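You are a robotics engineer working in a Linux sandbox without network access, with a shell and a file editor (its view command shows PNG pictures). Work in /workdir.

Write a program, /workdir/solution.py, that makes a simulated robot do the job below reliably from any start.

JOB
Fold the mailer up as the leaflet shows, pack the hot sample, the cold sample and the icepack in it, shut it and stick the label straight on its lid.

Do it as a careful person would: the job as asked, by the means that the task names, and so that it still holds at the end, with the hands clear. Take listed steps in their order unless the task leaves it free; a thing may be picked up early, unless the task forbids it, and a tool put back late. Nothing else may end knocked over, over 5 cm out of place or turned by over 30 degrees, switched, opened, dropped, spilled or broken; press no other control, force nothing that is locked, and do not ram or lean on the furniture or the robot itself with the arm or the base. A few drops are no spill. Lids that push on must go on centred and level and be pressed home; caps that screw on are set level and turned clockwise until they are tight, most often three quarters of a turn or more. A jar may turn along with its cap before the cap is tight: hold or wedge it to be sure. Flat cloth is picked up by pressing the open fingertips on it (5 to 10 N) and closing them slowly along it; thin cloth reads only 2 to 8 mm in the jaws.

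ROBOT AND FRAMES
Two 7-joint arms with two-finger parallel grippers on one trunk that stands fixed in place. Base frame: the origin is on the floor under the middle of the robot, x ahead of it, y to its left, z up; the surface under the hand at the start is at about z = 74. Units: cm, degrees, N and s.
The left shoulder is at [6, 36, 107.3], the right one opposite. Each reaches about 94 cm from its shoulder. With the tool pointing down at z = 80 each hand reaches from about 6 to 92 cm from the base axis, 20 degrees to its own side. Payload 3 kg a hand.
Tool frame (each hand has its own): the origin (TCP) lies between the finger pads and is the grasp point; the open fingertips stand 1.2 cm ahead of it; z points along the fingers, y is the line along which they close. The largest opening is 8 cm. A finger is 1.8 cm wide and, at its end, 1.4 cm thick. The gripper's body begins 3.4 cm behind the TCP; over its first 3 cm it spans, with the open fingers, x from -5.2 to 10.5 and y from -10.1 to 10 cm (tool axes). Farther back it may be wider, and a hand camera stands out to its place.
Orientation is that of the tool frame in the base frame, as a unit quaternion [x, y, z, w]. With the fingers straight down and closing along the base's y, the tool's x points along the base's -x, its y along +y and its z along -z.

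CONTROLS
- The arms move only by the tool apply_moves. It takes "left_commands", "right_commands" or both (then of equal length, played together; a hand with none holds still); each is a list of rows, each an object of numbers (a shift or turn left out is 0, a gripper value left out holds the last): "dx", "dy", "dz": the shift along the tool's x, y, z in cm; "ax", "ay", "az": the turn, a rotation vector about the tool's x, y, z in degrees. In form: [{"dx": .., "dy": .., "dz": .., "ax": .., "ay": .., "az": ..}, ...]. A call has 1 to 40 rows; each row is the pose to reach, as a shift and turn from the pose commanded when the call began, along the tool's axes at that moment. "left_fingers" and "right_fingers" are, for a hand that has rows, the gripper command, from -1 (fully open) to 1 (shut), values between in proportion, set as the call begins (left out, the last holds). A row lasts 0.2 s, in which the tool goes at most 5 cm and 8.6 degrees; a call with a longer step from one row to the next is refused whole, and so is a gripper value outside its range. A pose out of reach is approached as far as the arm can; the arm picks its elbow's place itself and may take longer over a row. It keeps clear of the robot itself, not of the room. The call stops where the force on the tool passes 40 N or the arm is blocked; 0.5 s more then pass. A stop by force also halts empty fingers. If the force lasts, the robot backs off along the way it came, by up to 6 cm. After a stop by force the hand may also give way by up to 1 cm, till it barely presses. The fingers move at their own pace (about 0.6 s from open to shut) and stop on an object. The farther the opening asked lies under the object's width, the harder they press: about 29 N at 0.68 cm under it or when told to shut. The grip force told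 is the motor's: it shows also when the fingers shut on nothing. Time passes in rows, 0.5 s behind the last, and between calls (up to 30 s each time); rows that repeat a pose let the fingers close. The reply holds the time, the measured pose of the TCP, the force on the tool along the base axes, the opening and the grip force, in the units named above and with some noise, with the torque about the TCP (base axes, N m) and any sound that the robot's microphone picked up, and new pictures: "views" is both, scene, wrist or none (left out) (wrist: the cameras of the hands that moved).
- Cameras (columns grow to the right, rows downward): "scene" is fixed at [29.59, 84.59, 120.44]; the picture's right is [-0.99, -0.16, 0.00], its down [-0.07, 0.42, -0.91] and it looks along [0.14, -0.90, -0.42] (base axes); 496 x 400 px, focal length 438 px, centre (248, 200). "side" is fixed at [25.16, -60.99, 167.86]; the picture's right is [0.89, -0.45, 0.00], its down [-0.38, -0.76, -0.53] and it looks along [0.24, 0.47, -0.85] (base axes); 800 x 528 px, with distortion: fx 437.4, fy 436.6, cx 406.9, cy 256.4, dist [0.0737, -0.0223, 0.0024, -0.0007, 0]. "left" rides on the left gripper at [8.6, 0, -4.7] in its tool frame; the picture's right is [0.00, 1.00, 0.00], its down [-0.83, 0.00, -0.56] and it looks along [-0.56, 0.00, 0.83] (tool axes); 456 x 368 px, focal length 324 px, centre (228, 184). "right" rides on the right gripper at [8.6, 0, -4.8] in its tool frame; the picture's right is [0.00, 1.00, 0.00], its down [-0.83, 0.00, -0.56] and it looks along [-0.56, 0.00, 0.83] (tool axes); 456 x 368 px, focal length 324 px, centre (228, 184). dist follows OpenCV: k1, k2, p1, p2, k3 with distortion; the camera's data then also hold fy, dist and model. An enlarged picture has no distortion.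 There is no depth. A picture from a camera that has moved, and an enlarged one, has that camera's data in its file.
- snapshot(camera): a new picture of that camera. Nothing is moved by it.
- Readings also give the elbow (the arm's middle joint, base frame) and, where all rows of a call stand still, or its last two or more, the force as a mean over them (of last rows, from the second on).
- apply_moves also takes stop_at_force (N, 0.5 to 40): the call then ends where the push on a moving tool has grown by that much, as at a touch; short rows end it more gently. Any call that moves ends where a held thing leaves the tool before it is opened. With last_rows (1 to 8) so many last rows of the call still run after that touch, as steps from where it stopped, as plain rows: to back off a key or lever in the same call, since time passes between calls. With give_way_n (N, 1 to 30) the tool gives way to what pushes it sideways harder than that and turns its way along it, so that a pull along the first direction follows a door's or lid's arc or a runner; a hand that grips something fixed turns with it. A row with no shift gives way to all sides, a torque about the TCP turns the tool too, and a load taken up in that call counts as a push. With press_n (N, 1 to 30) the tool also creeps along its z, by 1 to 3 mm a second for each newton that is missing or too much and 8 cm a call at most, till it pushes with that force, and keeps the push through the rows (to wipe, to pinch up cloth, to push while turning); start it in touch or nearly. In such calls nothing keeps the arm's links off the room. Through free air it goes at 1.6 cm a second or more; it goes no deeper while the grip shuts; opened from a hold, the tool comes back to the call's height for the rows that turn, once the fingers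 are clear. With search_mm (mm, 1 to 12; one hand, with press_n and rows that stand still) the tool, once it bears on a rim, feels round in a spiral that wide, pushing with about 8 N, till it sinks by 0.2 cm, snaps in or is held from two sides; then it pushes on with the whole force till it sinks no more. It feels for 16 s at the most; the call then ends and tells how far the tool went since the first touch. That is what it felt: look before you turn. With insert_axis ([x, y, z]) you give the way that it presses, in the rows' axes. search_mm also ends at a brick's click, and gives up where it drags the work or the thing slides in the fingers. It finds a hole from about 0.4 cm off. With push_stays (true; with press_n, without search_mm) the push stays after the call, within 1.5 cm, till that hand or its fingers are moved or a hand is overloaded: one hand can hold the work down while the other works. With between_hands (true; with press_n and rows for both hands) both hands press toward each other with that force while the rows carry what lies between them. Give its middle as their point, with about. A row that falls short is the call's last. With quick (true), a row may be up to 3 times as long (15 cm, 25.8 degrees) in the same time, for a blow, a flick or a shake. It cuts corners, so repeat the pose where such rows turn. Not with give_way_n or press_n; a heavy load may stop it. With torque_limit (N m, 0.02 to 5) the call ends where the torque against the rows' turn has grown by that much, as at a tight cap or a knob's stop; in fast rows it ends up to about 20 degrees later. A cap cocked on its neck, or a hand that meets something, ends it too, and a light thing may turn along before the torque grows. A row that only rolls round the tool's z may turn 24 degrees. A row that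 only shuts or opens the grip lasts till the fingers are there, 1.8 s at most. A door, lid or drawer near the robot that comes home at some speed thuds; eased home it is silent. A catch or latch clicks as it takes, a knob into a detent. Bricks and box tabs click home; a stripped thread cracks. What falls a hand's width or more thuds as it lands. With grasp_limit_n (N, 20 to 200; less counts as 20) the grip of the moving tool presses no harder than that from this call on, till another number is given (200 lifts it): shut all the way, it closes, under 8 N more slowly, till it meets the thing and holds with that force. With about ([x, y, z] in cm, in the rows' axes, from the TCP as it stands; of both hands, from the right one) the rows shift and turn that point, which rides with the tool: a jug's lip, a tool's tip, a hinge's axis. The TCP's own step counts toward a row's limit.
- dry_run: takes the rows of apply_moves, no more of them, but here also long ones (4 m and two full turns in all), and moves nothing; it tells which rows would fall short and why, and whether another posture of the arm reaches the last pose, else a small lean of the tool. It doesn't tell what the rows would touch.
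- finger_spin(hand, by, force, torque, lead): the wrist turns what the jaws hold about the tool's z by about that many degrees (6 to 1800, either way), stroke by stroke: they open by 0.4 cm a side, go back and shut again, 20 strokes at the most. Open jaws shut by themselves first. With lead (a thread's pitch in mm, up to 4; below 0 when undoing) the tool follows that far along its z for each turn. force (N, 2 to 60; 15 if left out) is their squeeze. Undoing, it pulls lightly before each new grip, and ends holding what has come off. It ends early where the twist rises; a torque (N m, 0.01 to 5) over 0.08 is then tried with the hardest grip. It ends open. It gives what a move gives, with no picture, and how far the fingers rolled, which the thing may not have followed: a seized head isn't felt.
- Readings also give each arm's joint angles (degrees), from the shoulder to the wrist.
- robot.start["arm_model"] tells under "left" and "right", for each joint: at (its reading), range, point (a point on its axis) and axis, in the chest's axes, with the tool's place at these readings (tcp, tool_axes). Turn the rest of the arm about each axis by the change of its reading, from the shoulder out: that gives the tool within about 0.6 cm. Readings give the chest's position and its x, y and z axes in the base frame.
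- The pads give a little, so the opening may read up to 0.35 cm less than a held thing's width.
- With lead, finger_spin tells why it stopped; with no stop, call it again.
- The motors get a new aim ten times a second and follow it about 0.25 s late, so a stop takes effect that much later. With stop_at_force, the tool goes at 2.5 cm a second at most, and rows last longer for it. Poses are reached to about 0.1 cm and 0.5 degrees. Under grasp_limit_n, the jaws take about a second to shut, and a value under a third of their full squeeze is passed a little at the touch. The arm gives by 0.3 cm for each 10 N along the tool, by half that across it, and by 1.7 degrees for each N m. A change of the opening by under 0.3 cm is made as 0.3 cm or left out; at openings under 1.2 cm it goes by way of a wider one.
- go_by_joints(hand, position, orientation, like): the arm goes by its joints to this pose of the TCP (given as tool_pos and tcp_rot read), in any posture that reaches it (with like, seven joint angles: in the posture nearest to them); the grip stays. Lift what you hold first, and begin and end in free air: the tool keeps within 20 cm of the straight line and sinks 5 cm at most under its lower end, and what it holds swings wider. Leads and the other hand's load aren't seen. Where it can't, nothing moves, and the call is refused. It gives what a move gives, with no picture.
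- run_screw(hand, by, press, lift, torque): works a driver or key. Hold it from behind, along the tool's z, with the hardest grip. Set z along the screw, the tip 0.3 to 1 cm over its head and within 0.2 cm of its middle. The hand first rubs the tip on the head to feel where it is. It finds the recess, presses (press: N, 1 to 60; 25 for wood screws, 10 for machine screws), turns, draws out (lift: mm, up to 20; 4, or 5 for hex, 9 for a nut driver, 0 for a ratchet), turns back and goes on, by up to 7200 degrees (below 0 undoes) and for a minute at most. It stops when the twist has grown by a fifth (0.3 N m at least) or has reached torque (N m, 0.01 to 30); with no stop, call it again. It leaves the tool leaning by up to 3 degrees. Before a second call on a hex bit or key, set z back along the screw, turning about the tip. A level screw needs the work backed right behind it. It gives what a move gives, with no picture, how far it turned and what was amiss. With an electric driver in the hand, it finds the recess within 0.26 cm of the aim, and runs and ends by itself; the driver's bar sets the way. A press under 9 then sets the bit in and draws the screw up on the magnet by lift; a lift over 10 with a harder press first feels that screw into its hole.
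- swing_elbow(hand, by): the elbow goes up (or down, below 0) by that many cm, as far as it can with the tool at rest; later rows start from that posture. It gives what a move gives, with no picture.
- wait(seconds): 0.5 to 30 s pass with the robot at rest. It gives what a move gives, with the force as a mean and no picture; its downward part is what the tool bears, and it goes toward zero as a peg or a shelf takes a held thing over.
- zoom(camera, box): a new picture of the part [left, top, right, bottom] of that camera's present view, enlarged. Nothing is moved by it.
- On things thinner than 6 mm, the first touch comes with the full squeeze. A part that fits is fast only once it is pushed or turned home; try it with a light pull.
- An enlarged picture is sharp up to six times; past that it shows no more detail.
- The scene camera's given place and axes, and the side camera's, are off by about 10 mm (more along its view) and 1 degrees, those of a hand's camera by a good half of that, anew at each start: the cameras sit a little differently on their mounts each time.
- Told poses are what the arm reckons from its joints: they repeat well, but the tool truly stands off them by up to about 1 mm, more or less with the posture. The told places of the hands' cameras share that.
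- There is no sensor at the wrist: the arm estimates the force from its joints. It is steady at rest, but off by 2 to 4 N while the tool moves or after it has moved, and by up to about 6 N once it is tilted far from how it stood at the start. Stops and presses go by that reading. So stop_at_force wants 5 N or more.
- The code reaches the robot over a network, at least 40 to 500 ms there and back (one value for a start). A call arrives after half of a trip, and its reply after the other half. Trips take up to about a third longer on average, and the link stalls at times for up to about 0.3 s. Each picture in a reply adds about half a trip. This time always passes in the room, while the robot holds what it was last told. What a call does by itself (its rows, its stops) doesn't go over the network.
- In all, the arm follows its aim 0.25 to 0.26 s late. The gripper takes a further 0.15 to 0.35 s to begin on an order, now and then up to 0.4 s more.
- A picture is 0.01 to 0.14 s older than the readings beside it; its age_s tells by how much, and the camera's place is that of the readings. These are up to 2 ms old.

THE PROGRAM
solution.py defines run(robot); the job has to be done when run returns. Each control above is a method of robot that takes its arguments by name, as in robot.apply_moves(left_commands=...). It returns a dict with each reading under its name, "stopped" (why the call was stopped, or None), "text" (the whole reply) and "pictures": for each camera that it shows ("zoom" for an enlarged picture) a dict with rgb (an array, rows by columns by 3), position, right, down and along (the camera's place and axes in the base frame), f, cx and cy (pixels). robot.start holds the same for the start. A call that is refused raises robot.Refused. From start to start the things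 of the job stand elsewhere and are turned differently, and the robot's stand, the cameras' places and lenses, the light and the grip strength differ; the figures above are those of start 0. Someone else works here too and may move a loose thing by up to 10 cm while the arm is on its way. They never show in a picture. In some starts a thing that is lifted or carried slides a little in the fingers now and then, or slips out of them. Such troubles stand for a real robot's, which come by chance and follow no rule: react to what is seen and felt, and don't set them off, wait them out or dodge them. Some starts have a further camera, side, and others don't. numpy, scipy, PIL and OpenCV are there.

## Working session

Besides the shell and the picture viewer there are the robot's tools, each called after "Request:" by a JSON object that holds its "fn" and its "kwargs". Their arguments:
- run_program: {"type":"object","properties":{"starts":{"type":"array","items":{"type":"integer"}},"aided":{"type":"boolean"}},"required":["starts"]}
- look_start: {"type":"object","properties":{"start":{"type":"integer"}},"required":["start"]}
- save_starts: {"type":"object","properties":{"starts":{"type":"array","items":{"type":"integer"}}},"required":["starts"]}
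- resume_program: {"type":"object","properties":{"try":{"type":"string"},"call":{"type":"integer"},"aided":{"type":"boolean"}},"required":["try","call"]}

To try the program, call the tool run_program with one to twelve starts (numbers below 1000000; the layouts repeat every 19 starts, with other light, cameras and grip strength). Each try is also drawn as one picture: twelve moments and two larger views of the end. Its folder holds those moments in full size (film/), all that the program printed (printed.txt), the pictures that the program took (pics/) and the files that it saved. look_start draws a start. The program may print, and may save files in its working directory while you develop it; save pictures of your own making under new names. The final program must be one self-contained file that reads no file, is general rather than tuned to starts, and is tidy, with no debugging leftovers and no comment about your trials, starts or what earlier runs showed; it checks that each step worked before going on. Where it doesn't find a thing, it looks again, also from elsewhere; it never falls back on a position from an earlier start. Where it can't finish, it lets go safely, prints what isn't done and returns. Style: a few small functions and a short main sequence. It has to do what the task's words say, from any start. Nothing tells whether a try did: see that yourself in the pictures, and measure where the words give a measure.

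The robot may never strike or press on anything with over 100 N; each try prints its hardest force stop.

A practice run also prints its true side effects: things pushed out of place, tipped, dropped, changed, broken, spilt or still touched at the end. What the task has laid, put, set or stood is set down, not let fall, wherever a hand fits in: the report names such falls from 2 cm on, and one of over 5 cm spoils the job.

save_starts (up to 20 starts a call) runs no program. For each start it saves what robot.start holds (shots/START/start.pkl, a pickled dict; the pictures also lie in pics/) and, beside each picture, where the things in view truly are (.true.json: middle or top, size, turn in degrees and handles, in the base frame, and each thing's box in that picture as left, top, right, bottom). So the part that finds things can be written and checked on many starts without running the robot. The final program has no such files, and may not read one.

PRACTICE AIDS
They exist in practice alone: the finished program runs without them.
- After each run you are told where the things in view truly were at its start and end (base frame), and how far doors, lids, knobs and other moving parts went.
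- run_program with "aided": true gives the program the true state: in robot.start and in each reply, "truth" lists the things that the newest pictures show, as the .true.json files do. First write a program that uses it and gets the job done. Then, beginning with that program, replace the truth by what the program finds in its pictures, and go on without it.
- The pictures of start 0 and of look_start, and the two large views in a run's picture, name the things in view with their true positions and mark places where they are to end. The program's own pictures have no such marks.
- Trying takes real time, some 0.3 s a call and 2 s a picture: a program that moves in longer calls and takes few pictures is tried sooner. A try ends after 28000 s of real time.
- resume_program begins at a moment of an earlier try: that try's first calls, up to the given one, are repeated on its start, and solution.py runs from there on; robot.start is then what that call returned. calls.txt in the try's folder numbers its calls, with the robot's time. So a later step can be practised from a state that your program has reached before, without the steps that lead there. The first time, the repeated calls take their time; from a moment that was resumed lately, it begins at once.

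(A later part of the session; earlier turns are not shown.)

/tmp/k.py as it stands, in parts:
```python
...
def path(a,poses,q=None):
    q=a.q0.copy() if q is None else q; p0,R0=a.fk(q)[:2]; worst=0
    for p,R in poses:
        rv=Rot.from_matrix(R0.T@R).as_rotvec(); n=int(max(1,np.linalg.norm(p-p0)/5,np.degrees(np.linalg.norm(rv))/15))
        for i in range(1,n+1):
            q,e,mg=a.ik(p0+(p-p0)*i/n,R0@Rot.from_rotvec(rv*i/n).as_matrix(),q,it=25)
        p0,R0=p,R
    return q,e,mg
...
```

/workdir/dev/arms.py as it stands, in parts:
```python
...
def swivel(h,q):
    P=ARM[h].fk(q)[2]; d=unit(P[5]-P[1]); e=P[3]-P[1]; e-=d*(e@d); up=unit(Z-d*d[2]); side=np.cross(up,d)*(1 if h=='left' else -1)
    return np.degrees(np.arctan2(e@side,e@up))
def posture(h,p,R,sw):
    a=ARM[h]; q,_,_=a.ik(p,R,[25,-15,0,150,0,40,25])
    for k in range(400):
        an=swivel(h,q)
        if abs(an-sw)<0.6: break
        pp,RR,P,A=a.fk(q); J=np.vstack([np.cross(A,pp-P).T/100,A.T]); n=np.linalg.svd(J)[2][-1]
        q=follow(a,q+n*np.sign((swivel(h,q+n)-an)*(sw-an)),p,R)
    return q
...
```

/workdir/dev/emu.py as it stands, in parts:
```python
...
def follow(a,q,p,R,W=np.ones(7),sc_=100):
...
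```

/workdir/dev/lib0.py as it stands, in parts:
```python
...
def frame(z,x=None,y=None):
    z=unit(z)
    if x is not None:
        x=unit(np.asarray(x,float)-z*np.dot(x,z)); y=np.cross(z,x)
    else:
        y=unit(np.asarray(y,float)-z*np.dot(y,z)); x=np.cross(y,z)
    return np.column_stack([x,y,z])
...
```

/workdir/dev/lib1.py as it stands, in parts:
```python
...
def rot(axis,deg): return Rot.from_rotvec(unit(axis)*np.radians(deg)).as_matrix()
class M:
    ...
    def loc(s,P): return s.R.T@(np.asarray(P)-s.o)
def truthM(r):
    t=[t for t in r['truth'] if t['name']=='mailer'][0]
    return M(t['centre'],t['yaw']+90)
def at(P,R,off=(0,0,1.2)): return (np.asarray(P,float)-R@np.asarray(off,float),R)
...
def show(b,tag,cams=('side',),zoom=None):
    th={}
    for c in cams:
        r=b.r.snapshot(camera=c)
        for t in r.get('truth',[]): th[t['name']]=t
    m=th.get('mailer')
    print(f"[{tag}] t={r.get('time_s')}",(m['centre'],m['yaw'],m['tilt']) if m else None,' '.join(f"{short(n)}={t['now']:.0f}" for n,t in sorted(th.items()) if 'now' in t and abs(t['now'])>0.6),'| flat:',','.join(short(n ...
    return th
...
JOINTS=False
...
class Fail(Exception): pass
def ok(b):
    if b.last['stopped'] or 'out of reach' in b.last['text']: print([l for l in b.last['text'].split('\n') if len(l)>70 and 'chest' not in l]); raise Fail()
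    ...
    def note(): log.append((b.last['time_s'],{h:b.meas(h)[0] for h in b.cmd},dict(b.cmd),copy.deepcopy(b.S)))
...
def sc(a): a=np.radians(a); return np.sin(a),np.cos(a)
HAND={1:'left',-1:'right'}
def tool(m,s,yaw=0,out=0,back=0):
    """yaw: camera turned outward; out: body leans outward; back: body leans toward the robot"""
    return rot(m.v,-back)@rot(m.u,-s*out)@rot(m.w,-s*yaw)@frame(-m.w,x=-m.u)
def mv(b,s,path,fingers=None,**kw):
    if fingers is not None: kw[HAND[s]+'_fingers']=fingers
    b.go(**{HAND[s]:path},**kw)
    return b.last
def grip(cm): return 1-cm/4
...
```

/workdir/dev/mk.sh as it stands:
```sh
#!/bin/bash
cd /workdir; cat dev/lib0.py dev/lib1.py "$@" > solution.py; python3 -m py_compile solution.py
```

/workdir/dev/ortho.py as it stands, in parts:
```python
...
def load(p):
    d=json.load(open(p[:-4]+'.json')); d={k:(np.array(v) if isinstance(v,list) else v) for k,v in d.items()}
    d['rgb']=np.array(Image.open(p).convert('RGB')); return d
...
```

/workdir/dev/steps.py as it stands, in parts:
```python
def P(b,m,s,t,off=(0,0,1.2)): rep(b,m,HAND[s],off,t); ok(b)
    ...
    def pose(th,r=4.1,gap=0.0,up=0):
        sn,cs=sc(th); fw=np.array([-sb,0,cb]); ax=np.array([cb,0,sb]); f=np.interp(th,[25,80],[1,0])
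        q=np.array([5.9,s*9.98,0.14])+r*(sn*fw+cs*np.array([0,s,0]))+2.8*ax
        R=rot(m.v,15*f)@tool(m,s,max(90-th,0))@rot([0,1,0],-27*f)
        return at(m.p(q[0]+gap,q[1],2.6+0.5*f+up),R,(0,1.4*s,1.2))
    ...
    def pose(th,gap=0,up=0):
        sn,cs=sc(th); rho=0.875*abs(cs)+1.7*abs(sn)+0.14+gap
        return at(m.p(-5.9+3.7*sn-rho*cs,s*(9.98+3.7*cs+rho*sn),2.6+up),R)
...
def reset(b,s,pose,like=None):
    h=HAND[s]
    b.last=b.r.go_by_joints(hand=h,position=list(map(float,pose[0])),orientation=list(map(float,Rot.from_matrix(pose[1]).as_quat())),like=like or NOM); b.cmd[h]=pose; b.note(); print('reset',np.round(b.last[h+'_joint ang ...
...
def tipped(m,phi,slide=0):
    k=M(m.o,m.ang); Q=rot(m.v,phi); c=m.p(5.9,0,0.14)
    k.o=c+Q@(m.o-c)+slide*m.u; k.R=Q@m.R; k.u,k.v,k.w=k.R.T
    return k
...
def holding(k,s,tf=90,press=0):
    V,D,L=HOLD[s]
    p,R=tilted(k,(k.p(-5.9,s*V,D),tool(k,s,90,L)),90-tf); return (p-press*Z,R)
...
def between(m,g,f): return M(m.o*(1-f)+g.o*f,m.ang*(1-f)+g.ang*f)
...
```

View /tmp/a.jpg

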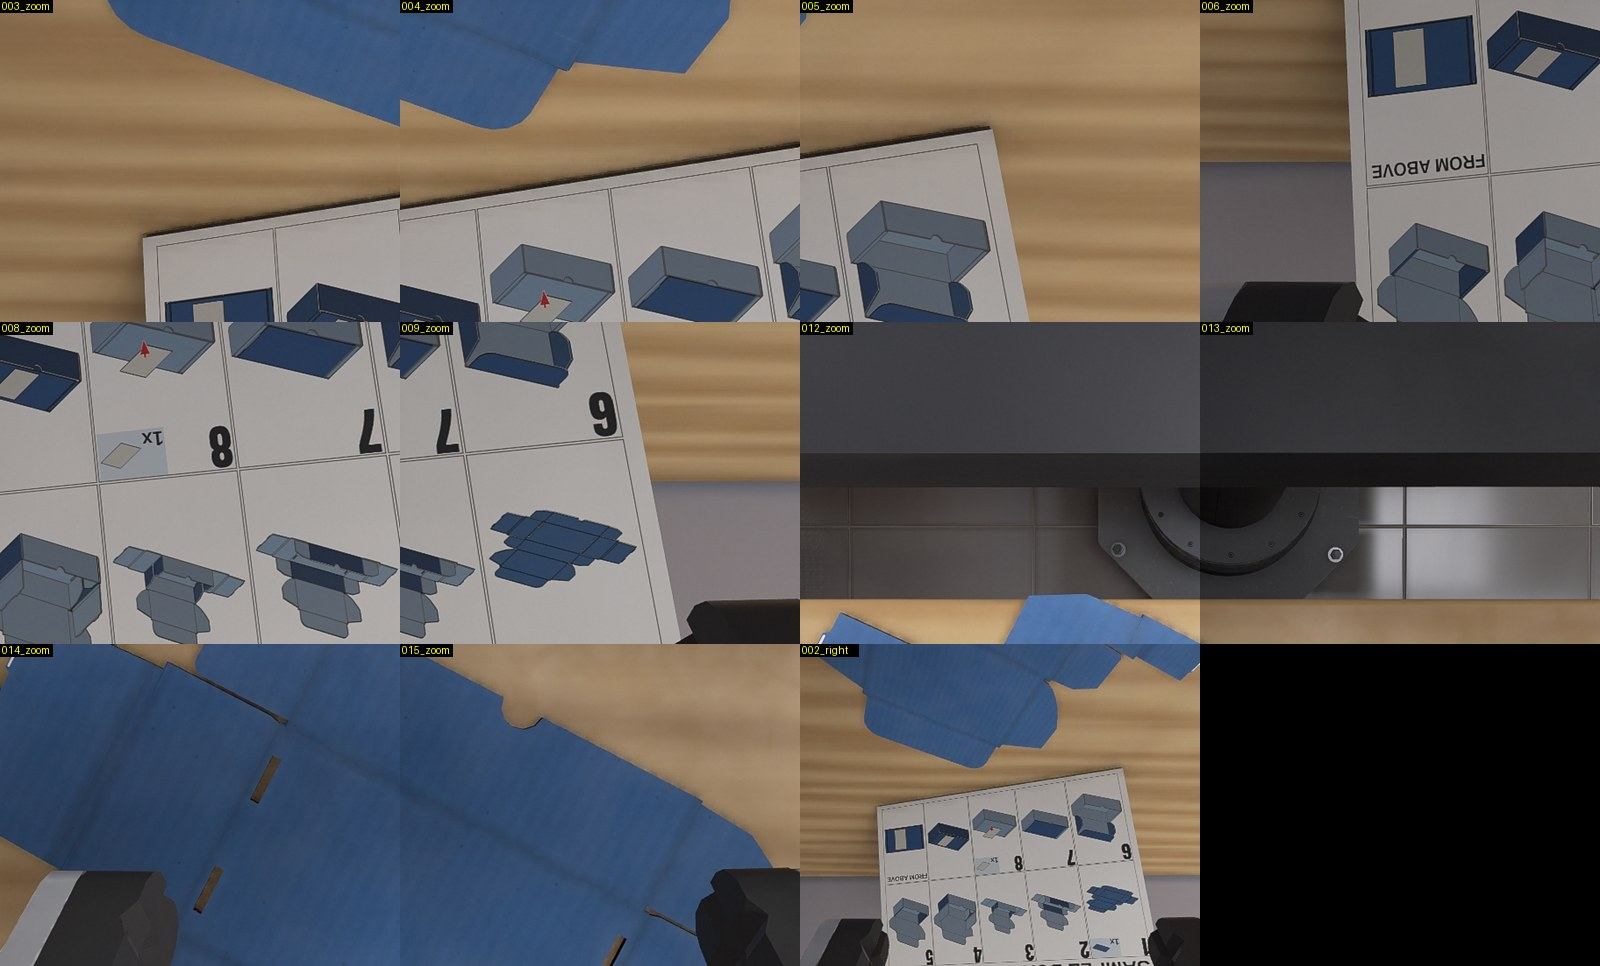

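```bash
cd /workdir; cat dev/layouts.py | head -30; python3 - <<'E'
import json,glob
for i in range(19):
    T={}
    for f in glob.glob(f'shots/{i}/pics/*.true.json'):
        for t in json.load(open(f))['things']: T[t['name']]=t
    g=lambda n:(T[n]['centre'][:2],T[n]['yaw']) if n in T else None
    print(i,g('sample tray'),g('hot sample'),g('cold sample'),g('icepack'),g('label'))
print([(n,t.get('size')) for n,t in T.items() if 'mailer ' not in n or 'inside' in n])
E
```

```text
import pickle,json,glob,numpy as np,cv2
img=np.full((4*330,5*330,3),255,np.uint8)
def rect(c,s,yaw):
    a=np.radians(yaw); R=np.array([[np.cos(a),-np.sin(a)],[np.sin(a),np.cos(a)]])
    return np.array([c[:2]+R@np.array([i*s[0]/2,j*s[1]/2]) for i,j in((1,1),(1,-1),(-1,-1),(-1,1))])
half=[(-12.2,0),(-12.2,13),(-10.3,15.35),(-6.15,15.35),(-5.95,10.3),(-5.95,16.6),(-5.3,23.3),(5.3,23.3),(5.95,16.6),(5.95,10.3),(6.15,15.35),(10.3,15.35),(12,10),(12.3,9.2),(17,14.5),(20.9,14.5),(22.75,9.2),(23.7,8.65),(29.3,8.65)]
out=np.array(half+[(u,-v) for u,v in half[::-1]])
for i in range(19):
    th={}
    for f in glob.glob(f'shots/{i}/pics/*.true.json'):
        for t in json.load(open(f))['things']: th[t['name']]=t
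    ox,oy=(i%5)*330,(i//5)*330
    px=lambda P:np.array([[ox+165-2.5*p[1],oy+320-2.9*p[0]*2.5/2.9] for p in P],np.int32)
    cv2.rectangle(img,(ox,oy),(ox+329,oy+329),(200,200,200)); cv2.putText(img,str(i),(ox+5,oy+20),0,0.7,(0,0,0),2)
    for x in range(20,100,20): cv2.polylines(img,[px([(x,-60),(x,60)])],0,(225,225,225))
    for y in range(-60,61,20): cv2.polylines(img,[px([(10,y),(100,y)])],0,(225,225,225))
    m=th['mailer']; a=np.radians(m['yaw']+90); R=np.array([[np.cos(a),-np.sin(a)],[np.sin(a),np.cos(a)]])
    B=np.array(m['centre'][:2])+out@R.T
    cv2.polylines(img,[px(B)],1,(200,80,0),2)
    line=f"{i}: box {m['centre'][:2]} psi {m['yaw']+90:.0f} minx {B[:,0].min():.1f}"
    t=th.get('sample tray')
    if t: Q=rect(np.array(t['centre']),t['size'],t['yaw']); cv2.polylines(img,[px(Q)],1,(0,150,0),2); line+=f" tray ymin {Q[:,1].min():.0f} at x {Q[Q[:,1].argmin(),0]:.0f} xmin {Q[:,0].min():.0f}"
    t=th.get('label')
    if t:
        a=np.radians(t['yaw']); c=np.array(t['centre'][:2])+3.35*np.array([-np.sin(a),np.cos(a)])
        Q=rect(c,(12,11.8),t['yaw']); cv2.polylines(img,[px(Q)],1,(0,0,0),2); cv2.polylines(img,[px(rect(np.array(t['centre']),t['size'],t['yaw']))],1,(0,0,255),1); line+=f" feeder ymax {Q[:,1].max():.0f} x {Q[:,0].min():.0f}..{Q[:,0].max():.0f}"
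    t=th.get('sample box leaflet')
    if t:
        Q=rect(np.array(t['centre']),(t['size'][0],t['size'][1]) if 'size' in t else (36,10),t['yaw']); cv2.polylines(img,[px(Q)],1,(150,0,150),2); line+=f" leaflet {t['centre']} {t.get('size')} {t['yaw']}"
    print(line)
0 ([40.1, 31.9], 58.0) ([46.4, 27.9], 55.0) ([40.1, 31.9], 58.0) ([33.7, 35.8], 61.0) ([46.7, -46.4], -66.0)
1 ([53.1, 29.5], -50.0) ([47.3, 24.8], -53.0) ([53.1, 29.5], -50.0) ([58.8, 34.3], -47.0) ([56.6, -38.3], -110.0)
2 ([40.8, 31.2], 71.0) ([47.9, 28.8], 68.0) ([40.8, 31.2], 71.0) ([33.7, 33.6], 74.0) ([47.0, -46.6], -74.0)
3 ([47.2, 36.1], 79.0) ([54.6, 34.8], 76.0) ([47.2, 36.1], 79.0) ([39.9, 37.5], 82.0) ([58.4, -32.2], -110.0)
4 ([50.5, 39.8], -106.0) ([43.3, 41.9], -109.0) ([50.5, 39.8], -106.0) ([57.7, 37.7], -103.0) ([46.3, -32.1], -100.0)
5 ([52.0, 34.5], 20.0) ([54.5, 27.4], 17.0) ([52.0, 34.5], 20.0) ([49.4, 41.6], 23.0) ([58.7, -43.6], -121.0)
6 ([49.1, 38.2], 99.0) ([56.5, 39.3], 96.0) ([49.1, 38.2], 99.0) ([41.7, 37.1], 102.0) ([63.1, -39.0], -88.0)
7 ([48.2, 42.2], -138.0) ([43.2, 47.8], -141.0) ([48.2, 42.2], -138.0) ([53.2, 36.6], -135.0) ([57.3, -32.7], -103.0)
8 ([52.8, 38.7], 72.0) ([59.9, 36.3], 69.0) ([52.8, 38.7], 72.0) ([45.7, 41.1], 75.0) ([53.0, -35.6], -83.0)
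9 ([54.8, 40.3], -158.0) ([52.0, 47.3], -161.0) ([54.8, 40.3], -158.0) ([57.5, 33.3], -155.0) ([48.4, -36.0], -92.0)
10 ([46.2, 43.2], -142.0) ([41.6, 49.1], -145.0) ([46.2, 43.2], -142.0) ([50.9, 37.4], -139.0) ([54.8, -34.1], -98.0)
11 ([62.6, 39.7], -103.0) ([55.3, 41.4], -106.0) ([62.6, 39.7], -103.0) ([69.9, 38.0], -100.0) ([60.4, -36.9], -110.0)
12 ([55.9, 23.8], -114.0) ([49.0, 26.9], -117.0) ([55.9, 23.8], -114.0) ([62.7, 20.6], -111.0) ([58.8, -52.1], -65.0)
13 ([54.7, 30.0], 38.0) ([59.3, 24.1], 35.0) ([54.7, 30.0], 38.0) ([50.1, 35.9], 41.0) ([62.8, -41.4], -98.0)
14 ([48.6, 26.7], -131.0) ([43.0, 31.6], -134.0) ([48.6, 26.7], -131.0) ([54.3, 21.7], -128.0) ([53.4, -43.9], -106.0)
15 ([51.0, 43.6], -137.0) ([45.9, 49.1], -140.0) ([51.0, 43.6], -137.0) ([56.2, 38.2], -134.0) ([54.4, -31.8], -115.0)
16 ([54.6, 37.1], 15.0) ([56.5, 29.9], 12.0) ([54.6, 37.1], 15.0) ([52.7, 44.4], 18.0) ([46.2, -41.2], -115.0)
17 ([53.5, 30.7], -137.0) ([48.4, 36.2], -140.0) ([53.5, 30.7], -137.0) ([58.6, 25.2], -134.0) ([53.2, -39.8], -81.0)
18 None ([67.1, 30.3], 14.0) ([64.9, 37.5], 17.0) ([62.8, 44.7], 20.0) ([63.4, -36.2], -113.0)
[('mailer', [20.6, 11.8, 0.3]), ('hot sample', [8.2, 4.0, 1.7]), ('mailer inside', [16.2, 9.1]), ('cold sample', [8.2, 4.0, 1.7]), ('icepack', [8.2, 4.4, 1.7]), ('label', [6.0, 10.0, 0.0])]
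```

```bash
cd /workdir; cat dev/emu.py dev/arms.py; head -40 dev/kin.py
```

```text
import sys; sys.path.insert(0,'/workdir/dev')
from kin import *
exec(open('/workdir/dev/lib0.py').read()); exec(open('/workdir/dev/lib1.py').read())
np.set_printoptions(precision=0,suppress=True,linewidth=200)
def follow(a,q,p,R,W=np.ones(7),sc_=100):
    q=np.array(q,float); p0,R0,_,_=a.fk(q); rv=Rot.from_matrix(R@R0.T).as_rotvec()
    n=int(max(np.linalg.norm(p-p0)/1,np.degrees(np.linalg.norm(rv))/2,1))+1
    for i in range(1,n+1):
        pt=p0+(p-p0)*i/n; Rt=Rot.from_rotvec(rv*i/n).as_matrix()@R0
        for k in range(3):
            pp,RR,P,A=a.fk(q); e=np.r_[(pt-pp)/sc_,Rot.from_matrix(Rt@RR.T).as_rotvec()]
            J=np.vstack([np.cross(A,pp-P).T/sc_,A.T])*W
            q=q+np.degrees(W*(J.T@np.linalg.solve(J@J.T+1e-6*np.eye(6),e)))
    return q
if __name__=='__main__':
    a=ARM['left']
    obs=[[-1.9,-20.5,45.3,158.1,23.2,39.2,25.9],[14,9,9,161,103,36,-74],[20,-2,15,161,99,32,-55],[22,5,16,156,107,29,-61],[28,17,19,144,118,23,-66],[49,18,7,144,77,9,-17]]
    for q0,q1 in zip(obs,obs[1:]):
        p,R,P,A=a.fk(q1); print(q1,follow(a,q0,p,R),'elbow',P[3],'wrist',P[5],'tcp',p,'z',R[:,2]*100)
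from emu import *
def pts(h,q):
    a=ARM[h]; p,R,P,A=a.fk(q)
    return dict(sh=P[1],el=P[3],wr=P[5],j7=P[6],fl=p-R[:,2]*10.3,tcp=p)
def segd(a,b,c,d):
    t=np.linspace(0,1,15)[:,None]; A=a+(b-a)*t; C=c+(d-c)*t
    return np.linalg.norm(A[:,None]-C[None],axis=2).min()
SEG=[('el','wr'),('wr','j7'),('j7','fl'),('fl','tcp')]
def dist(ql,qr,full=False):
    L=pts('left',ql);R=pts('right',qr)
    D=np.array([[segd(L[a],L[b],R[c],R[d]) for c,d in SEG] for a,b in SEG])
    return D if full else D[:3,:3].min()
def swivel(h,q):
    P=ARM[h].fk(q)[2]; d=unit(P[5]-P[1]); e=P[3]-P[1]; e-=d*(e@d); up=unit(Z-d*d[2]); side=np.cross(up,d)*(1 if h=='left' else -1)
    return np.degrees(np.arctan2(e@side,e@up))
def posture(h,p,R,sw):
    a=ARM[h]; q,_,_=a.ik(p,R,[25,-15,0,150,0,40,25])
    for k in range(400):
        an=swivel(h,q)
        if abs(an-sw)<0.6: break
        pp,RR,P,A=a.fk(q); J=np.vstack([np.cross(A,pp-P).T/100,A.T]); n=np.linalg.svd(J)[2][-1]
        q=follow(a,q+n*np.sign((swivel(h,q+n)-an)*(sw-an)),p,R)
    return q
if __name__=='__main__':
    np.set_printoptions(precision=1)
    ql=[79.1, 36.4, -34.4, 125.6, 42.0, 30.0, 15.4]; qr=[30.6, 16.5, 1.7, 157.3, -7.1, 6.0, -53.5]
    print(pts('left',ql),pts('right',qr),sep='\n'); print(dist(ql,qr,True)); print(swivel('left',ql),swivel('right',qr))
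    m=M((42,2),3); ql=posture('left',m.p(-5.9,7,4.5),tool(m,1,90),0); qr=posture('right',m.p(0,-27,20),tool(m,-1),0)
    qr=follow(ARM['right'],qr,*at(m.p(0,-20,3),tool(m,-1))); qr=follow(ARM['right'],qr,*at(m.p(0,0,3),tool(m,-1)))
    print(ql,qr,swivel('right',qr)); print(dist(ql,qr,True))
import numpy as np,pickle
from scipy.spatial.transform import Rotation as Rot
S=pickle.load(open('/workdir/shots/0/start.pkl','rb'))
AM=S['arm_model']; CH=np.array([0,0,107.3])
def rodr(a,t):
    K=np.array([[0,-a[2],a[1]],[a[2],0,-a[0]],[-a[1],a[0],0]]); return np.eye(3)+np.sin(t)*K+(1-np.cos(t))*K@K
class Arm:
    def __init__(s,h):
        m=AM[h]; s.h=h; s.q0=np.array(m['at']); s.lim=np.array(m['range']); s.pt=np.array(m['point'])+CH
        s.ax=np.array(m['axis']); s.ax/=np.linalg.norm(s.ax,axis=1)[:,None]; s.tcp=np.array(m['tcp'])+CH; s.R0=np.array(m['tool_axes']).T
    def fk(s,q):
        R=np.eye(3); t=np.zeros(3); P=[];A=[]
        for i in range(7):
            P.append(R@s.pt[i]+t); A.append(R@s.ax[i])
            r=rodr(s.ax[i],np.radians(q[i]-s.q0[i])); t=t+R@(s.pt[i]-r@s.pt[i]); R=R@r
        return R@s.tcp+t,R@s.R0,np.array(P),np.array(A)
    def ik(s,p,R,q=None,it=60,pref=None):
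        q=(s.q0 if q is None else np.array(q,float)).copy(); mid=s.lim.mean(1); half=(s.lim[:,1]-s.lim[:,0])/2
        for k in range(it):
            pp,RR,P,A=s.fk(q)
            e=np.r_[(p-pp)/30,Rot.from_matrix(R@RR.T).as_rotvec()]
            J=np.vstack([np.cross(A,pp-P).T/30,A.T])
            Ji=J.T@np.linalg.inv(J@J.T+1e-4*np.eye(6))
            x=(q-mid)/half; g=-0.5*x**7
            if pref is not None: g=g+0.05*np.radians(pref-q)
            d=Ji@e+(np.eye(7)-Ji@J)@g*(1 if k<it-8 else 0)
            d*=min(1,0.3/(np.abs(d).max()+1e-9))
            q=np.clip(q+np.degrees(d),s.lim[:,0],s.lim[:,1])
        pp,RR,P,A=s.fk(q)
        return q,np.linalg.norm(p-pp)+np.degrees(Rot.from_matrix(R@RR.T).magnitude())*0.3,min((q-s.lim[:,0]).min(),(s.lim[:,1]-q).min())
ARM={h:Arm(h) for h in('left','right')}
if __name__=='__main__':
    np.set_printoptions(precision=1,suppress=True,linewidth=200)
    print(ARM['right'].fk([31.0, -0.3, 12.4, 137.3, 24.0, 70.9, 29.5])[:3])
    print(ARM['left'].fk([-78.1, -96.3, 78.9, 125.5, 82.8, 110.3, 118.7])[0])
    exec(open('/workdir/dev/lib0.py').read()); exec(open('/workdir/dev/lib1.py').read())
    np.set_printoptions(precision=0,suppress=True,linewidth=200)
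    a=ARM['right']
    for x in (35,45,55):
      for nm,ax in (('toward robot',[0,-1,0]),('away',[0,1,0]),('to own side',[1,0,0]),('to other side',[-1,0,0])):
```

```bash
cd /workdir; cat >> dev/steps.py <<'E'

def stand_up(b,g,s,m,PH=87):
    mv(b,s,[holding(tipped(between(m,g,np.interp(ph,[10,70],[0,1])),ph),s,89,0.0) for ph in np.linspace(PH,0,18)],step=2,views='wrist'); P(b,m,s,'stood')
    p,R=b.cmd[HAND[s]]
    mv(b,s,[(p,R)]*2+[(p-5*R[:,2],R)],grip(3)); ok(b)
def pack(b,m,item,v):
    yaw=(-item['yaw']+60)%180-60; R=rot(Z,-yaw)@frame(-Z,x=[-1,0,0]); c=np.array(item['centre'])
    mv(b,1,[at(c+10*Z,R),at(c+2*Z,R)],grip(6.2)); ok(b)
    mv(b,1,[at(c-0.05*Z,R)],step=1); mv(b,1,[b.cmd['left']]*3,1); ok(b); w=b.last['left_opening']
    Q=tool(m,1,0,-2*v); z=2.25+0.03*abs(v)
    mv(b,1,[at(c+9*Z,R),at(m.p(-0.3,v,10),Q),at(m.p(-0.3,v,4),Q)]); ok(b)
    mv(b,1,[at(m.p(-0.3,v,z),Q)],step=0.7,views='wrist'); P(b,m,1,'in')
    mv(b,1,[b.cmd['left']]*3+[at(m.p(-0.3,v,10),Q)],grip(w+0.7),views='wrist'); P(b,m,1,'out')
class Flap:
    def __init__(f,m,s,wing):
        f.n=-m.u
        f.h,f.a,f.L,f.R=(m.p(5.9,s*9.2,13.9),s*m.v,5.4,tool(m,s,90,65)) if wing else (m.p(5.9,0,17.94),m.w,5.65,tool(m,s,90,5))
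    def turned(f,th,d):
        Q=rot(np.cross(f.a,f.n),th); return (f.h+d*Q@f.a,Q@f.R)
    def vee(f,th,w,gap=0):
        sn,cs=sc(th); L=np.interp(th,[80,100],[f.L,f.L-0.7]); back=np.interp(th,[80,100],[0.7,0])
        return at(f.h+(L*cs+0.14*sn+gap)*f.a+(L*sn-0.14*cs-back-w/2)*f.n,f.R,(-0.875,0,1.2))
    def squeezed(f,w,depth=3.3): return at(f.h-depth*f.a+(w/2-0.14)*f.n,f.R,(-0.875,0,1.2))
def crease(b,m,flaps,TH=66):
    def go(path,fingers,tag='',**kw):
        b.go(**{HAND[s]:path(f) for s,f in flaps.items()},**{HAND[s]+'_fingers':fingers for s in flaps},views='wrist' if tag else None,**kw)
        if tag:
            for s in flaps: P(b,m,s,tag)
        ok(b)
    go(lambda f:[f.turned(0,f.L+4),f.turned(0,f.L-1.4)],grip(4))
    go(lambda f:[f.turned(0,f.L-1.4)]*3,1,'pinch')
    go(lambda f:[f.turned(t,f.L-1.4) for t in np.linspace(0,TH,10)[1:]],1,'turned')
    go(lambda f:[f.turned(TH,f.L-1.4)]*2+[f.turned(t,f.L+2.6) for t in np.linspace(TH,10,8)]+[f.vee(TH/2,4.9,1.5)],grip(4.9),'rest')
    go(lambda f:[f.vee(t,4.9) for t in np.linspace(TH/2,90,7)],grip(4.9),'90',step=1)
    go(lambda f:[f.vee(t,4.9) for t in (100,110,120)],grip(4.9),'120',step=1)
    go(lambda f:[f.squeezed(3.2,3.0)]*3,grip(3.2),'3.2')
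    go(lambda f:[f.squeezed(2.0)]*3,grip(2.0),'2.0')
    go(lambda f:[f.squeezed(1.4)]*3,grip(1.2),'1.2')
    go(lambda f:[f.squeezed(4.9,3.0)]*2+[f.vee(105,4.9)],grip(4.9),'105')
E
cat > /tmp/chk.py <<'E'
import sys; sys.path.insert(0,'/workdir/dev')
from arms import *
exec(open('/workdir/dev/steps.py').read())
print(ARM['left'].lim.T)
for x in (42,47):
  m=M((x,0),0); print('x',x)
  for wing in (0,1):
    f=Flap(m,1,wing); a=ARM['left']; q=posture('left',m.p(0,25,25),tool(m,1),0)
    def lid(pose,al):
        Q=rot(m.v,al-90); c=m.p(5.9,0,6.44); return (c+Q@(pose[0]-c),Q@pose[1])
    for nm,p in (('t0',f.turned(0,4)),('t35',f.turned(35,4)),('t70',f.turned(70,4)),('v',f.vee(90,4.9)),('sq',f.squeezed(2)),('lid',lid(f.vee(100,4.9),42))):
        q=follow(a,q,*p); P_=a.fk(q)[2]; print(wing,nm,q,'el',P_[3],'wr',P_[5])
E
python3 /tmp/chk.py
```

```text
[[-164.  -99. -164.    6. -164.  -33. -209.]
 [ 164.   99.  164.  174.  164.  179.  119.]]
x 42
0 t0 [ 36.   8.   4. 128.   5.  42. -54.] el [ 16.  28. 138.] wr [ 41.   7. 116.]
0 t35 [ 44.   3.  -3. 140. -72.  19.  15.] el [ 13.  30. 138.] wr [ 36.  10. 113.]
0 t70 [  52.    7.    2.  145. -118.   54.   65.] el [ 13.  26. 138.] wr [ 28.   5. 108.]
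0 v [ 34.   7.   7. 134.   5.  36. -53.] el [ 15.  28. 138.] wr [ 38.   8. 113.]
0 sq [ 34.  13.   6. 132.   5.  33. -54.] el [ 18.  27. 136.] wr [ 40.   8. 110.]
0 lid [  72.    9.  -19.  147. -108.   33.   64.] el [ 12.  25. 137.] wr [ 28.   7. 106.]
1 t0 [ 113.  -57. -105.  147.   39.   17. -129.] el [ 24.  58. 123.] wr [ 41.  30. 102.]
1 t35 [ 113. -105. -103.  161.   27.  -51. -128.] el [25. 61. 97.] wr [ 31.  22. 102.]
1 t70 [ 139. -127. -103.  151.   -7.  -99. -115.] el [29. 46. 87.] wr [ 25.   9. 100.]
1 v [ 116.  -59. -103.  150.   45.   12. -134.] el [ 25.  58. 122.] wr [ 39.  27. 102.]
1 sq [ 123.  -62. -104.  145.   46.    8. -133.] el [ 28.  56. 120.] wr [ 41.  24. 102.]
1 lid [ 106.  -98. -118.  162.   12.  -25. -179.] el [22. 63. 99.] wr [29. 25. 95.]
x 47
0 t0 [ 29.  14.   8. 119.   3.  44. -55.] el [ 19.  28. 136.] wr [ 46.   7. 116.]
0 t35 [ 46.   8.  -9. 134. -68.  16.   8.] el [ 16.  28. 137.] wr [ 40.  10. 112.]
0 t70 [  56.   11.   -7.  139. -123.   49.   66.] el [ 15.  25. 137.] wr [ 33.   5. 108.]
0 v [ 28.  13.  10. 126.   3.  39. -55.] el [ 18.  28. 136.] wr [ 43.   8. 113.]
0 sq [ 28.  18.   9. 123.   2.  36. -56.] el [ 21.  27. 135.] wr [ 45.   8. 110.]
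0 lid [  80.   15.  -33.  140. -112.   25.   65.] el [ 13.  22. 136.] wr [ 33.   7. 106.]
1 t0 [  34.   22.  -25.  133.   91.   71. -150.] el [ 23.  28. 134.] wr [ 49.  29. 104.]
1 t35 [  41.   11.  -21.  148.  136.   50. -160.] el [ 18.  29. 137.] wr [ 39.  23. 104.]
1 t70 [  51.   10.  -17.  149.  197.   43. -184.] el [ 16.  27. 137.] wr [ 35.  16. 105.]
1 v [  36.   20.  -23.  136.   95.   69. -152.] el [ 22.  28. 134.] wr [ 46.  26. 103.]
1 sq [  38.   22.  -21.  132.   97.   67. -150.] el [ 23.  27. 134.] wr [ 48.  23. 103.]
1 lid [  39.   22.  -21.  149.  126.   74. -217.] el [ 23.  26. 134.] wr [38. 26. 98.]
```

```bash
cd /workdir; python3 - <<'E'
s=open('dev/steps.py').read()
s=s.replace("""        f.h,f.a,f.L,f.R=(m.p(5.9,s*9.2,13.9),s*m.v,5.4,tool(m,s,90,65)) if wing else (m.p(5.9,0,17.94),m.w,5.65,tool(m,s,90,5))
    def turned(f,th,d):
        Q=rot(np.cross(f.a,f.n),th); return (f.h+d*Q@f.a,Q@f.R)""","""        f.h,f.a,f.L,f.R=(m.p(5.9,s*9.2,13.9),s*m.v,5.4,tool(m,s,-90,65)) if wing else (m.p(5.9,0,17.94),m.w,5.65,tool(m,s,90,10))
        f.hp,f.Rp=(f.h-0.9*m.w,tool(m,s,-90,50)) if wing else (f.h,f.R); f.edge=0.875 if wing else 0.875
    def turned(f,th,d):
        Q=rot(np.cross(f.a,f.n),th); return (f.hp+d*Q@f.a,Q@f.Rp)""")
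s=s.replace("f.R,(-0.875,0,1.2))","f.R,(f.edge,0,1.2))")
open('dev/steps.py','w').write(s)
E
cat > /tmp/chk.py <<'E'
import sys; sys.path.insert(0,'/workdir/dev')
from arms import *
exec(open('/workdir/dev/steps.py').read())
for x in (44,48):
  m=M((x,0),0); print('x',x)
  for like in ([34,22,-25,133,91,71,30],[60,10,-40,140,90,50,30]):
    f=Flap(m,1,1); a=ARM['left']; q=follow(a,like,*f.turned(0,9))
    def lid(pose,al):
        Q=rot(m.v,al-90); c=m.p(5.9,0,6.44); return (c+Q@(pose[0]-c),Q@pose[1])
    for nm,p in (('t0',f.turned(0,4)),('t35',f.turned(35,4)),('t66',f.turned(66,4)),('v',f.vee(90,4.9)),('sq',f.squeezed(2)),('lid',lid(f.vee(100,4.9),42))):
        q=follow(a,q,*p); P_=a.fk(q)[2]; print(nm,q,'el',P_[3],'wr',P_[5],'sw %.0f'%swivel('left',q))
E
python3 /tmp/chk.py
```

```text
x 44
t0 [ 41.  15. -25. 139.  86.  53.  36.] el [ 20.  28. 136.] wr [ 45.  24. 106.] sw -6
t35 [ 49.   8. -21. 147. 133.  31.  27.] el [ 16.  29. 137.] wr [ 38.  19. 106.] sw -3
t66 [ 58.   9. -25. 145. 193.  23.  -3.] el [ 15.  28. 137.] wr [ 37.  15. 107.] sw -4
v [ 41.  17. -27. 141.  96.  68.  26.] el [ 21.  28. 135.] wr [ 44.  26. 104.] sw -8
sq [ 43.  20. -24. 138.  99.  67.  28.] el [ 21.  27. 135.] wr [ 45.  23. 103.] sw -8
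lid [ 44.  20. -24. 153. 128.  75. -39.] el [ 21.  26. 134.] wr [36. 26. 98.] sw -9
t0 [ 56.  18. -41. 139.  88.  58.  36.] el [ 19.  26. 135.] wr [ 45.  24. 106.] sw -11
t35 [ 65.  10. -37. 147. 132.  33.  30.] el [ 15.  27. 137.] wr [ 38.  19. 106.] sw -6
t66 [ 76.  11. -42. 145. 190.  22.   3.] el [ 14.  26. 137.] wr [ 37.  15. 107.] sw -7
v [ 55.  20. -41. 142.  99.  73.  27.] el [ 20.  25. 135.] wr [ 44.  26. 103.] sw -13
sq [ 57.  23. -39. 138. 102.  72.  29.] el [ 20.  24. 134.] wr [ 45.  23. 103.] sw -14
lid [ 59.  24. -38. 154. 130.  80. -36.] el [ 20.  22. 134.] wr [35. 26. 98.] sw -15
x 48
t0 [ 40.  20. -26. 132.  84.  56.  38.] el [ 22.  27. 134.] wr [ 48.  25. 106.] sw -9
t35 [ 48.  13. -22. 141. 127.  32.  32.] el [ 18.  27. 136.] wr [ 41.  19. 106.] sw -5
t66 [ 60.  14. -29. 138. 186.  20.   5.] el [ 17.  25. 136.] wr [ 41.  14. 107.] sw -7
v [ 39.  22. -27. 135.  95.  70.  29.] el [ 23.  27. 134.] wr [ 47.  26. 103.] sw -10
sq [ 41.  24. -25. 131.  98.  69.  31.] el [ 23.  26. 133.] wr [ 48.  23. 103.] sw -10
lid [ 43.  24. -25. 147. 126.  75. -36.] el [ 23.  25. 133.] wr [39. 26. 98.] sw -10
t0 [ 53.  23. -40. 132.  88.  61.  38.] el [ 21.  24. 134.] wr [ 48.  25. 106.] sw -15
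t35 [ 63.  15. -37. 142. 127.  35.  35.] el [ 17.  25. 136.] wr [ 41.  19. 106.] sw -9
t66 [ 77.  17. -44. 138. 180.  20.  15.] el [ 15.  23. 136.] wr [ 40.  13. 107.] sw -12
v [ 53.  25. -41. 135.  98.  76.  30.] el [ 22.  24. 133.] wr [ 47.  26. 103.] sw -16
sq [ 54.  28. -38. 131. 101.  74.  32.] el [ 22.  23. 132.] wr [ 48.  23. 103.] sw -17
lid [ 57.  27. -38. 148. 129.  80. -32.] el [ 21.  22. 132.] wr [39. 26. 97.] sw -17
```

```bash
cd /workdir; cat > dev/e65.py <<'E'
HIDE={'Lfe','Lbe','Low','Lwt','Liw','Rbe','Rfe','Row','Rwt','Riw','F'}; JOINTS=True
def things(b):
    T={}
    for c in ('side','scene'):
        for t in b.r.snapshot(camera=c)['truth']: T[t['name']]=t
    return T
def main(b):
    g=M(*b.S['g']); m=M((46,0),0)
    p,R=b.cmd['right']; mv(b,-1,[(p+10*Z-8*g.v,R)]); ok(b)
    reset(b,-1,(m.p(-3,-27,26),tool(m,-1)))
    stand_up(b,g,1,m)
    mv(b,1,[(m.p(-5,22,16),tool(m,1,30))]); T=things(b); m=truthM({'truth':T.values()}); print(m.o,m.ang)
    for n,v in (('hot sample',-5.1),('cold sample',0),('icepack',5.1)): pack(b,m,T[n],v)
    mv(b,1,[(m.p(-3,27,26),tool(m,1))]); T=things(b); m=truthM({'truth':T.values()}); print(m.o,m.ang,[(n,m.loc(T[n]['centre']),T[n]['yaw']) for n in ('hot sample','cold sample','icepack')])
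    b.S['m']=(m.o[:2],m.ang); b.note()
    f=Flap(m,-1,0); mv(b,-1,[(m.p(5.9,-12,32),f.R)]); crease(b,m,{-1:f},70)
    mv(b,-1,[f.vee(80,4.9),f.vee(70,4.9,4)],views='wrist'); P(b,m,-1,'tuck done'); show(b,'tuck',('side','scene'))
E
dev/mk.sh dev/vis.py dev/steps.py dev/e65.py
```

```text
(no output)
```

Request:
{"fn": "resume_program", "kwargs": {"try": "081_start16", "call": 109, "aided": true}}

```text
start 16: the program ran to its end; ended at 260 s after 11 calls; force stops 1, the hardest at 40 N; side effects: sample hot is still touched; picture: runs/082_start16/film.png
truly, at the start (base frame, cm): mailer middle [38.5, -7.3, 74.1], turned -88.0 degrees; hot sample middle [56.5, 29.9, 75.2], turned 12.0 degrees; mailer inside top [38.9, -7.3, 74.3], turned -88.0 degrees; cold sample middle [54.6, 37.1, 75.2], turned 15.0 degrees; icepack middle [52.7, 44.4, 75.2], turned 18.0 degrees; label middle [46.2, -41.2, 81.5], turned -115.0 degrees; sample box leaflet middle [80.9, -15.8, 87.3], turned -105.0 degrees; sample tray middle [54.6, 37.1, 74.4], turned 15.0 degrees; mailer tuck flap middle [65.0, -6.6, 74.1], turned to -0.0 degrees (shut 90.0, open 0.0); mailer right lid wing middle [56.8, -18.4, 74.1], turned to 0.0 degrees (shut 90.0, open 0.0); mailer lid middle [56.4, -6.8, 74.1], turned to -0.0 degrees (shut 90.0, open 0.0); mailer right back ear middle [47.8, -19.7, 74.1], turned to 0.0 degrees (shut 90.0, open 0.0); mailer left inner wall middle [38.0, 13.1, 74.1], turned to 0.0 degrees (shut 90.0, open 0.0); mailer back wall middle [47.6, -7.1, 74.1], turned to -0.0 degrees (shut 90.0, open 0.0); mailer left wall top middle [38.1, 9.7, 74.1], turned to 0.0 degrees (shut 90.0, open 0.0); mailer left back ear middle [47.1, 5.5, 74.1], turned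 to 0.0 degrees (shut 90.0, open 0.0)
truly, at the end (base frame, cm): mailer middle [38.0, -21.3, 74.1], turned -90.0 degrees; hot sample middle [45.8, -5.4, 79.3], turned 0.0 degrees; mailer inside top [38.4, -21.3, 74.3], turned -90.0 degrees; cold sample middle [54.6, 37.1, 75.2], turned 15.0 degrees; icepack middle [52.7, 44.4, 75.2], turned 18.0 degrees; label middle [46.2, -41.2, 81.5], turned -115.0 degrees; mailer tuck flap middle [43.6, -21.3, 94.7], turned to -0.0 degrees (shut 90.0, open 0.0); mailer left lid wing middle [43.8, -9.8, 86.3], turned to 0.9 degrees (shut 90.0, open 0.0); mailer left back ear middle [41.3, -11.3, 77.2], turned to 89.5 degrees (shut 90.0, open 0.0); mailer left wall top middle [38.0, -11.3, 80.5], turned to 82.8 degrees (shut 90.0, open 0.0); mailer left outer wall middle [38.0, -10.9, 77.3], turned to 89.6 degrees (shut 90.0, open 0.0); mailer left inner wall middle [38.0, -11.7, 77.4], turned to 96.5 degrees (shut 90.0, open 0.0); mailer right lid wing middle [43.7, -32.9, 86.3], turned to 0.1 degrees (shut 90.0, open 0.0); mailer lid middle [43.8, -21.3, 86.2], turned to 1.5 degrees (shut 90.0, open 0.0); mailer back wall middle [43.9, -21.3, 77.3], turned to 89.8 degrees (shut 90.0, open 0.0); mailer right wall top middle [37.9, -31.3, 80.5], turned to 82.8 degrees (shut 90.0, open 0.0)
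truly, parts that move: mailer tuck flap turns from 90 (shut) to 0 (open) degrees: -0 at the start, -0 to -0 on the way, -0 at the end; mailer right lid wing turns from 90 (shut) to 0 (open) degrees: 0 at the start, 0 to 0.1 on the way, 0.1 at the end; mailer lid turns from 90 (shut) to 0 (open) degrees: -0 at the start, -0.1 to 1.5 on the way, 1.5 at the end; mailer right back ear turns from 90 (shut) to 0 (open) degrees: 0 at the start, 0 to 90 on the way, 89.5 at the end; mailer left inner wall turns from 90 (shut) to 0 (open) degrees: 0 at the start, 0 to 96.6 on the way, 96.5 at the end; mailer back wall turns from 90 (shut) to 0 (open) degrees: -0 at the start, -0 to 89.8 on the way, 89.8 at the end; mailer left wall top turns from 90 (shut) to 0 (open) degrees: 0 at the start, 0 to 82.8 on the way, 82.8 at the end; mailer left back ear turns from 90 (shut) to 0 (open) degrees: 0 at the start, 0 to 89.5 on the way, 89.5 at the end
resumed /workdir/runs/081_start16/state.pkl
reset [19, -24, -6, 154, -3, 49, 16] [1.3, -38.5, 139.5]
stood tip [-5.83  6.01  4.  ] F [-1.2  1.7  5.8] Fo [-0.9  1.  -1. ] 0.28 (array([ 0.2, -0.1,  0.2]), -90.0, 1) B=89.0  [33, 20, 8, 142, 99, 20, -146]
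[46.1 -0.1 74. ] 0.0
STOPPED stopped in row 15 (left hand): the force on the tool passed its limit at 40 N (the readings are from after the stop); the commanded pose is now the measured one
['stopped in row 15 (left hand): the force on the tool passed its limit at 40 N (the readings are from after the stop); the commanded pose is now the measured one']
ABORT
```

```bash
cd /workdir; tail -12 runs/082_start16/calls.txt; python3 - <<'E'
s=open('dev/steps.py').read()
a=s.index("def pack(b,m"); b=s.index("class Flap")
s=s[:a]+'''def pack(b,m,item,v):
    yaw=(-item['yaw']+20)%180-20; R=rot(Z,-yaw)@frame(-Z,x=[-1,0,0]); c=np.array(item['centre'])
    via=at(m.p(-3,max(27,m.loc(c)[1]-6),9.5),tool(m,1,min(yaw,20)))
    mv(b,1,[via,at(c+7*Z,R),at(c+2*Z,R)],grip(6.2)); ok(b)
    mv(b,1,[at(c-0.05*Z,R)],step=1); mv(b,1,[b.cmd['left']]*3,1); ok(b); w=b.last['left_opening']
    Q=tool(m,1,0,-2*v,6); z=2.45+0.03*abs(v)
    mv(b,1,[at(c+5*Z,R),via,at(m.p(-1.5,15,9.5),Q),at(m.p(0,v,9.5),Q),at(m.p(0,v,4),Q)]); ok(b)
    mv(b,1,[at(m.p(0,v,z),Q)],step=0.7,views='wrist'); P(b,m,1,'in')
    mv(b,1,[b.cmd['left']]*3+[at(m.p(0,v,8.5),Q),at(m.p(-1.5,15,8.5),Q)],grip(w+0.7),views='wrist'); P(b,m,1,'out')
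'''+s[b:]
open('dev/steps.py','w').write(s)
s=open('dev/e65.py').read()
a=s.index("    g=M("); b=s.index("    mv(b,1,[(m.p(-5,22")
s=s[:a]+"    m=M((46,0),0)\n"+s[b:].replace("mv(b,1,[(m.p(-5,22,16),tool(m,1,30))]); ","")
open('dev/e66.py','w').write(s)
E
dev/mk.sh dev/vis.py dev/steps.py dev/e66.py
```

```text
109 237.0 s apply_moves
110 238.7 s apply_moves
111 241.3 s go_by_joints
112 245.6 s apply_moves
113 247.6 s apply_moves
114 250.1 s apply_moves
115 250.3 s snapshot
116 250.5 s snapshot
117 253.0 s apply_moves
118 254.3 s apply_moves
119 256.0 s apply_moves
120 259.9 s apply_moves
```

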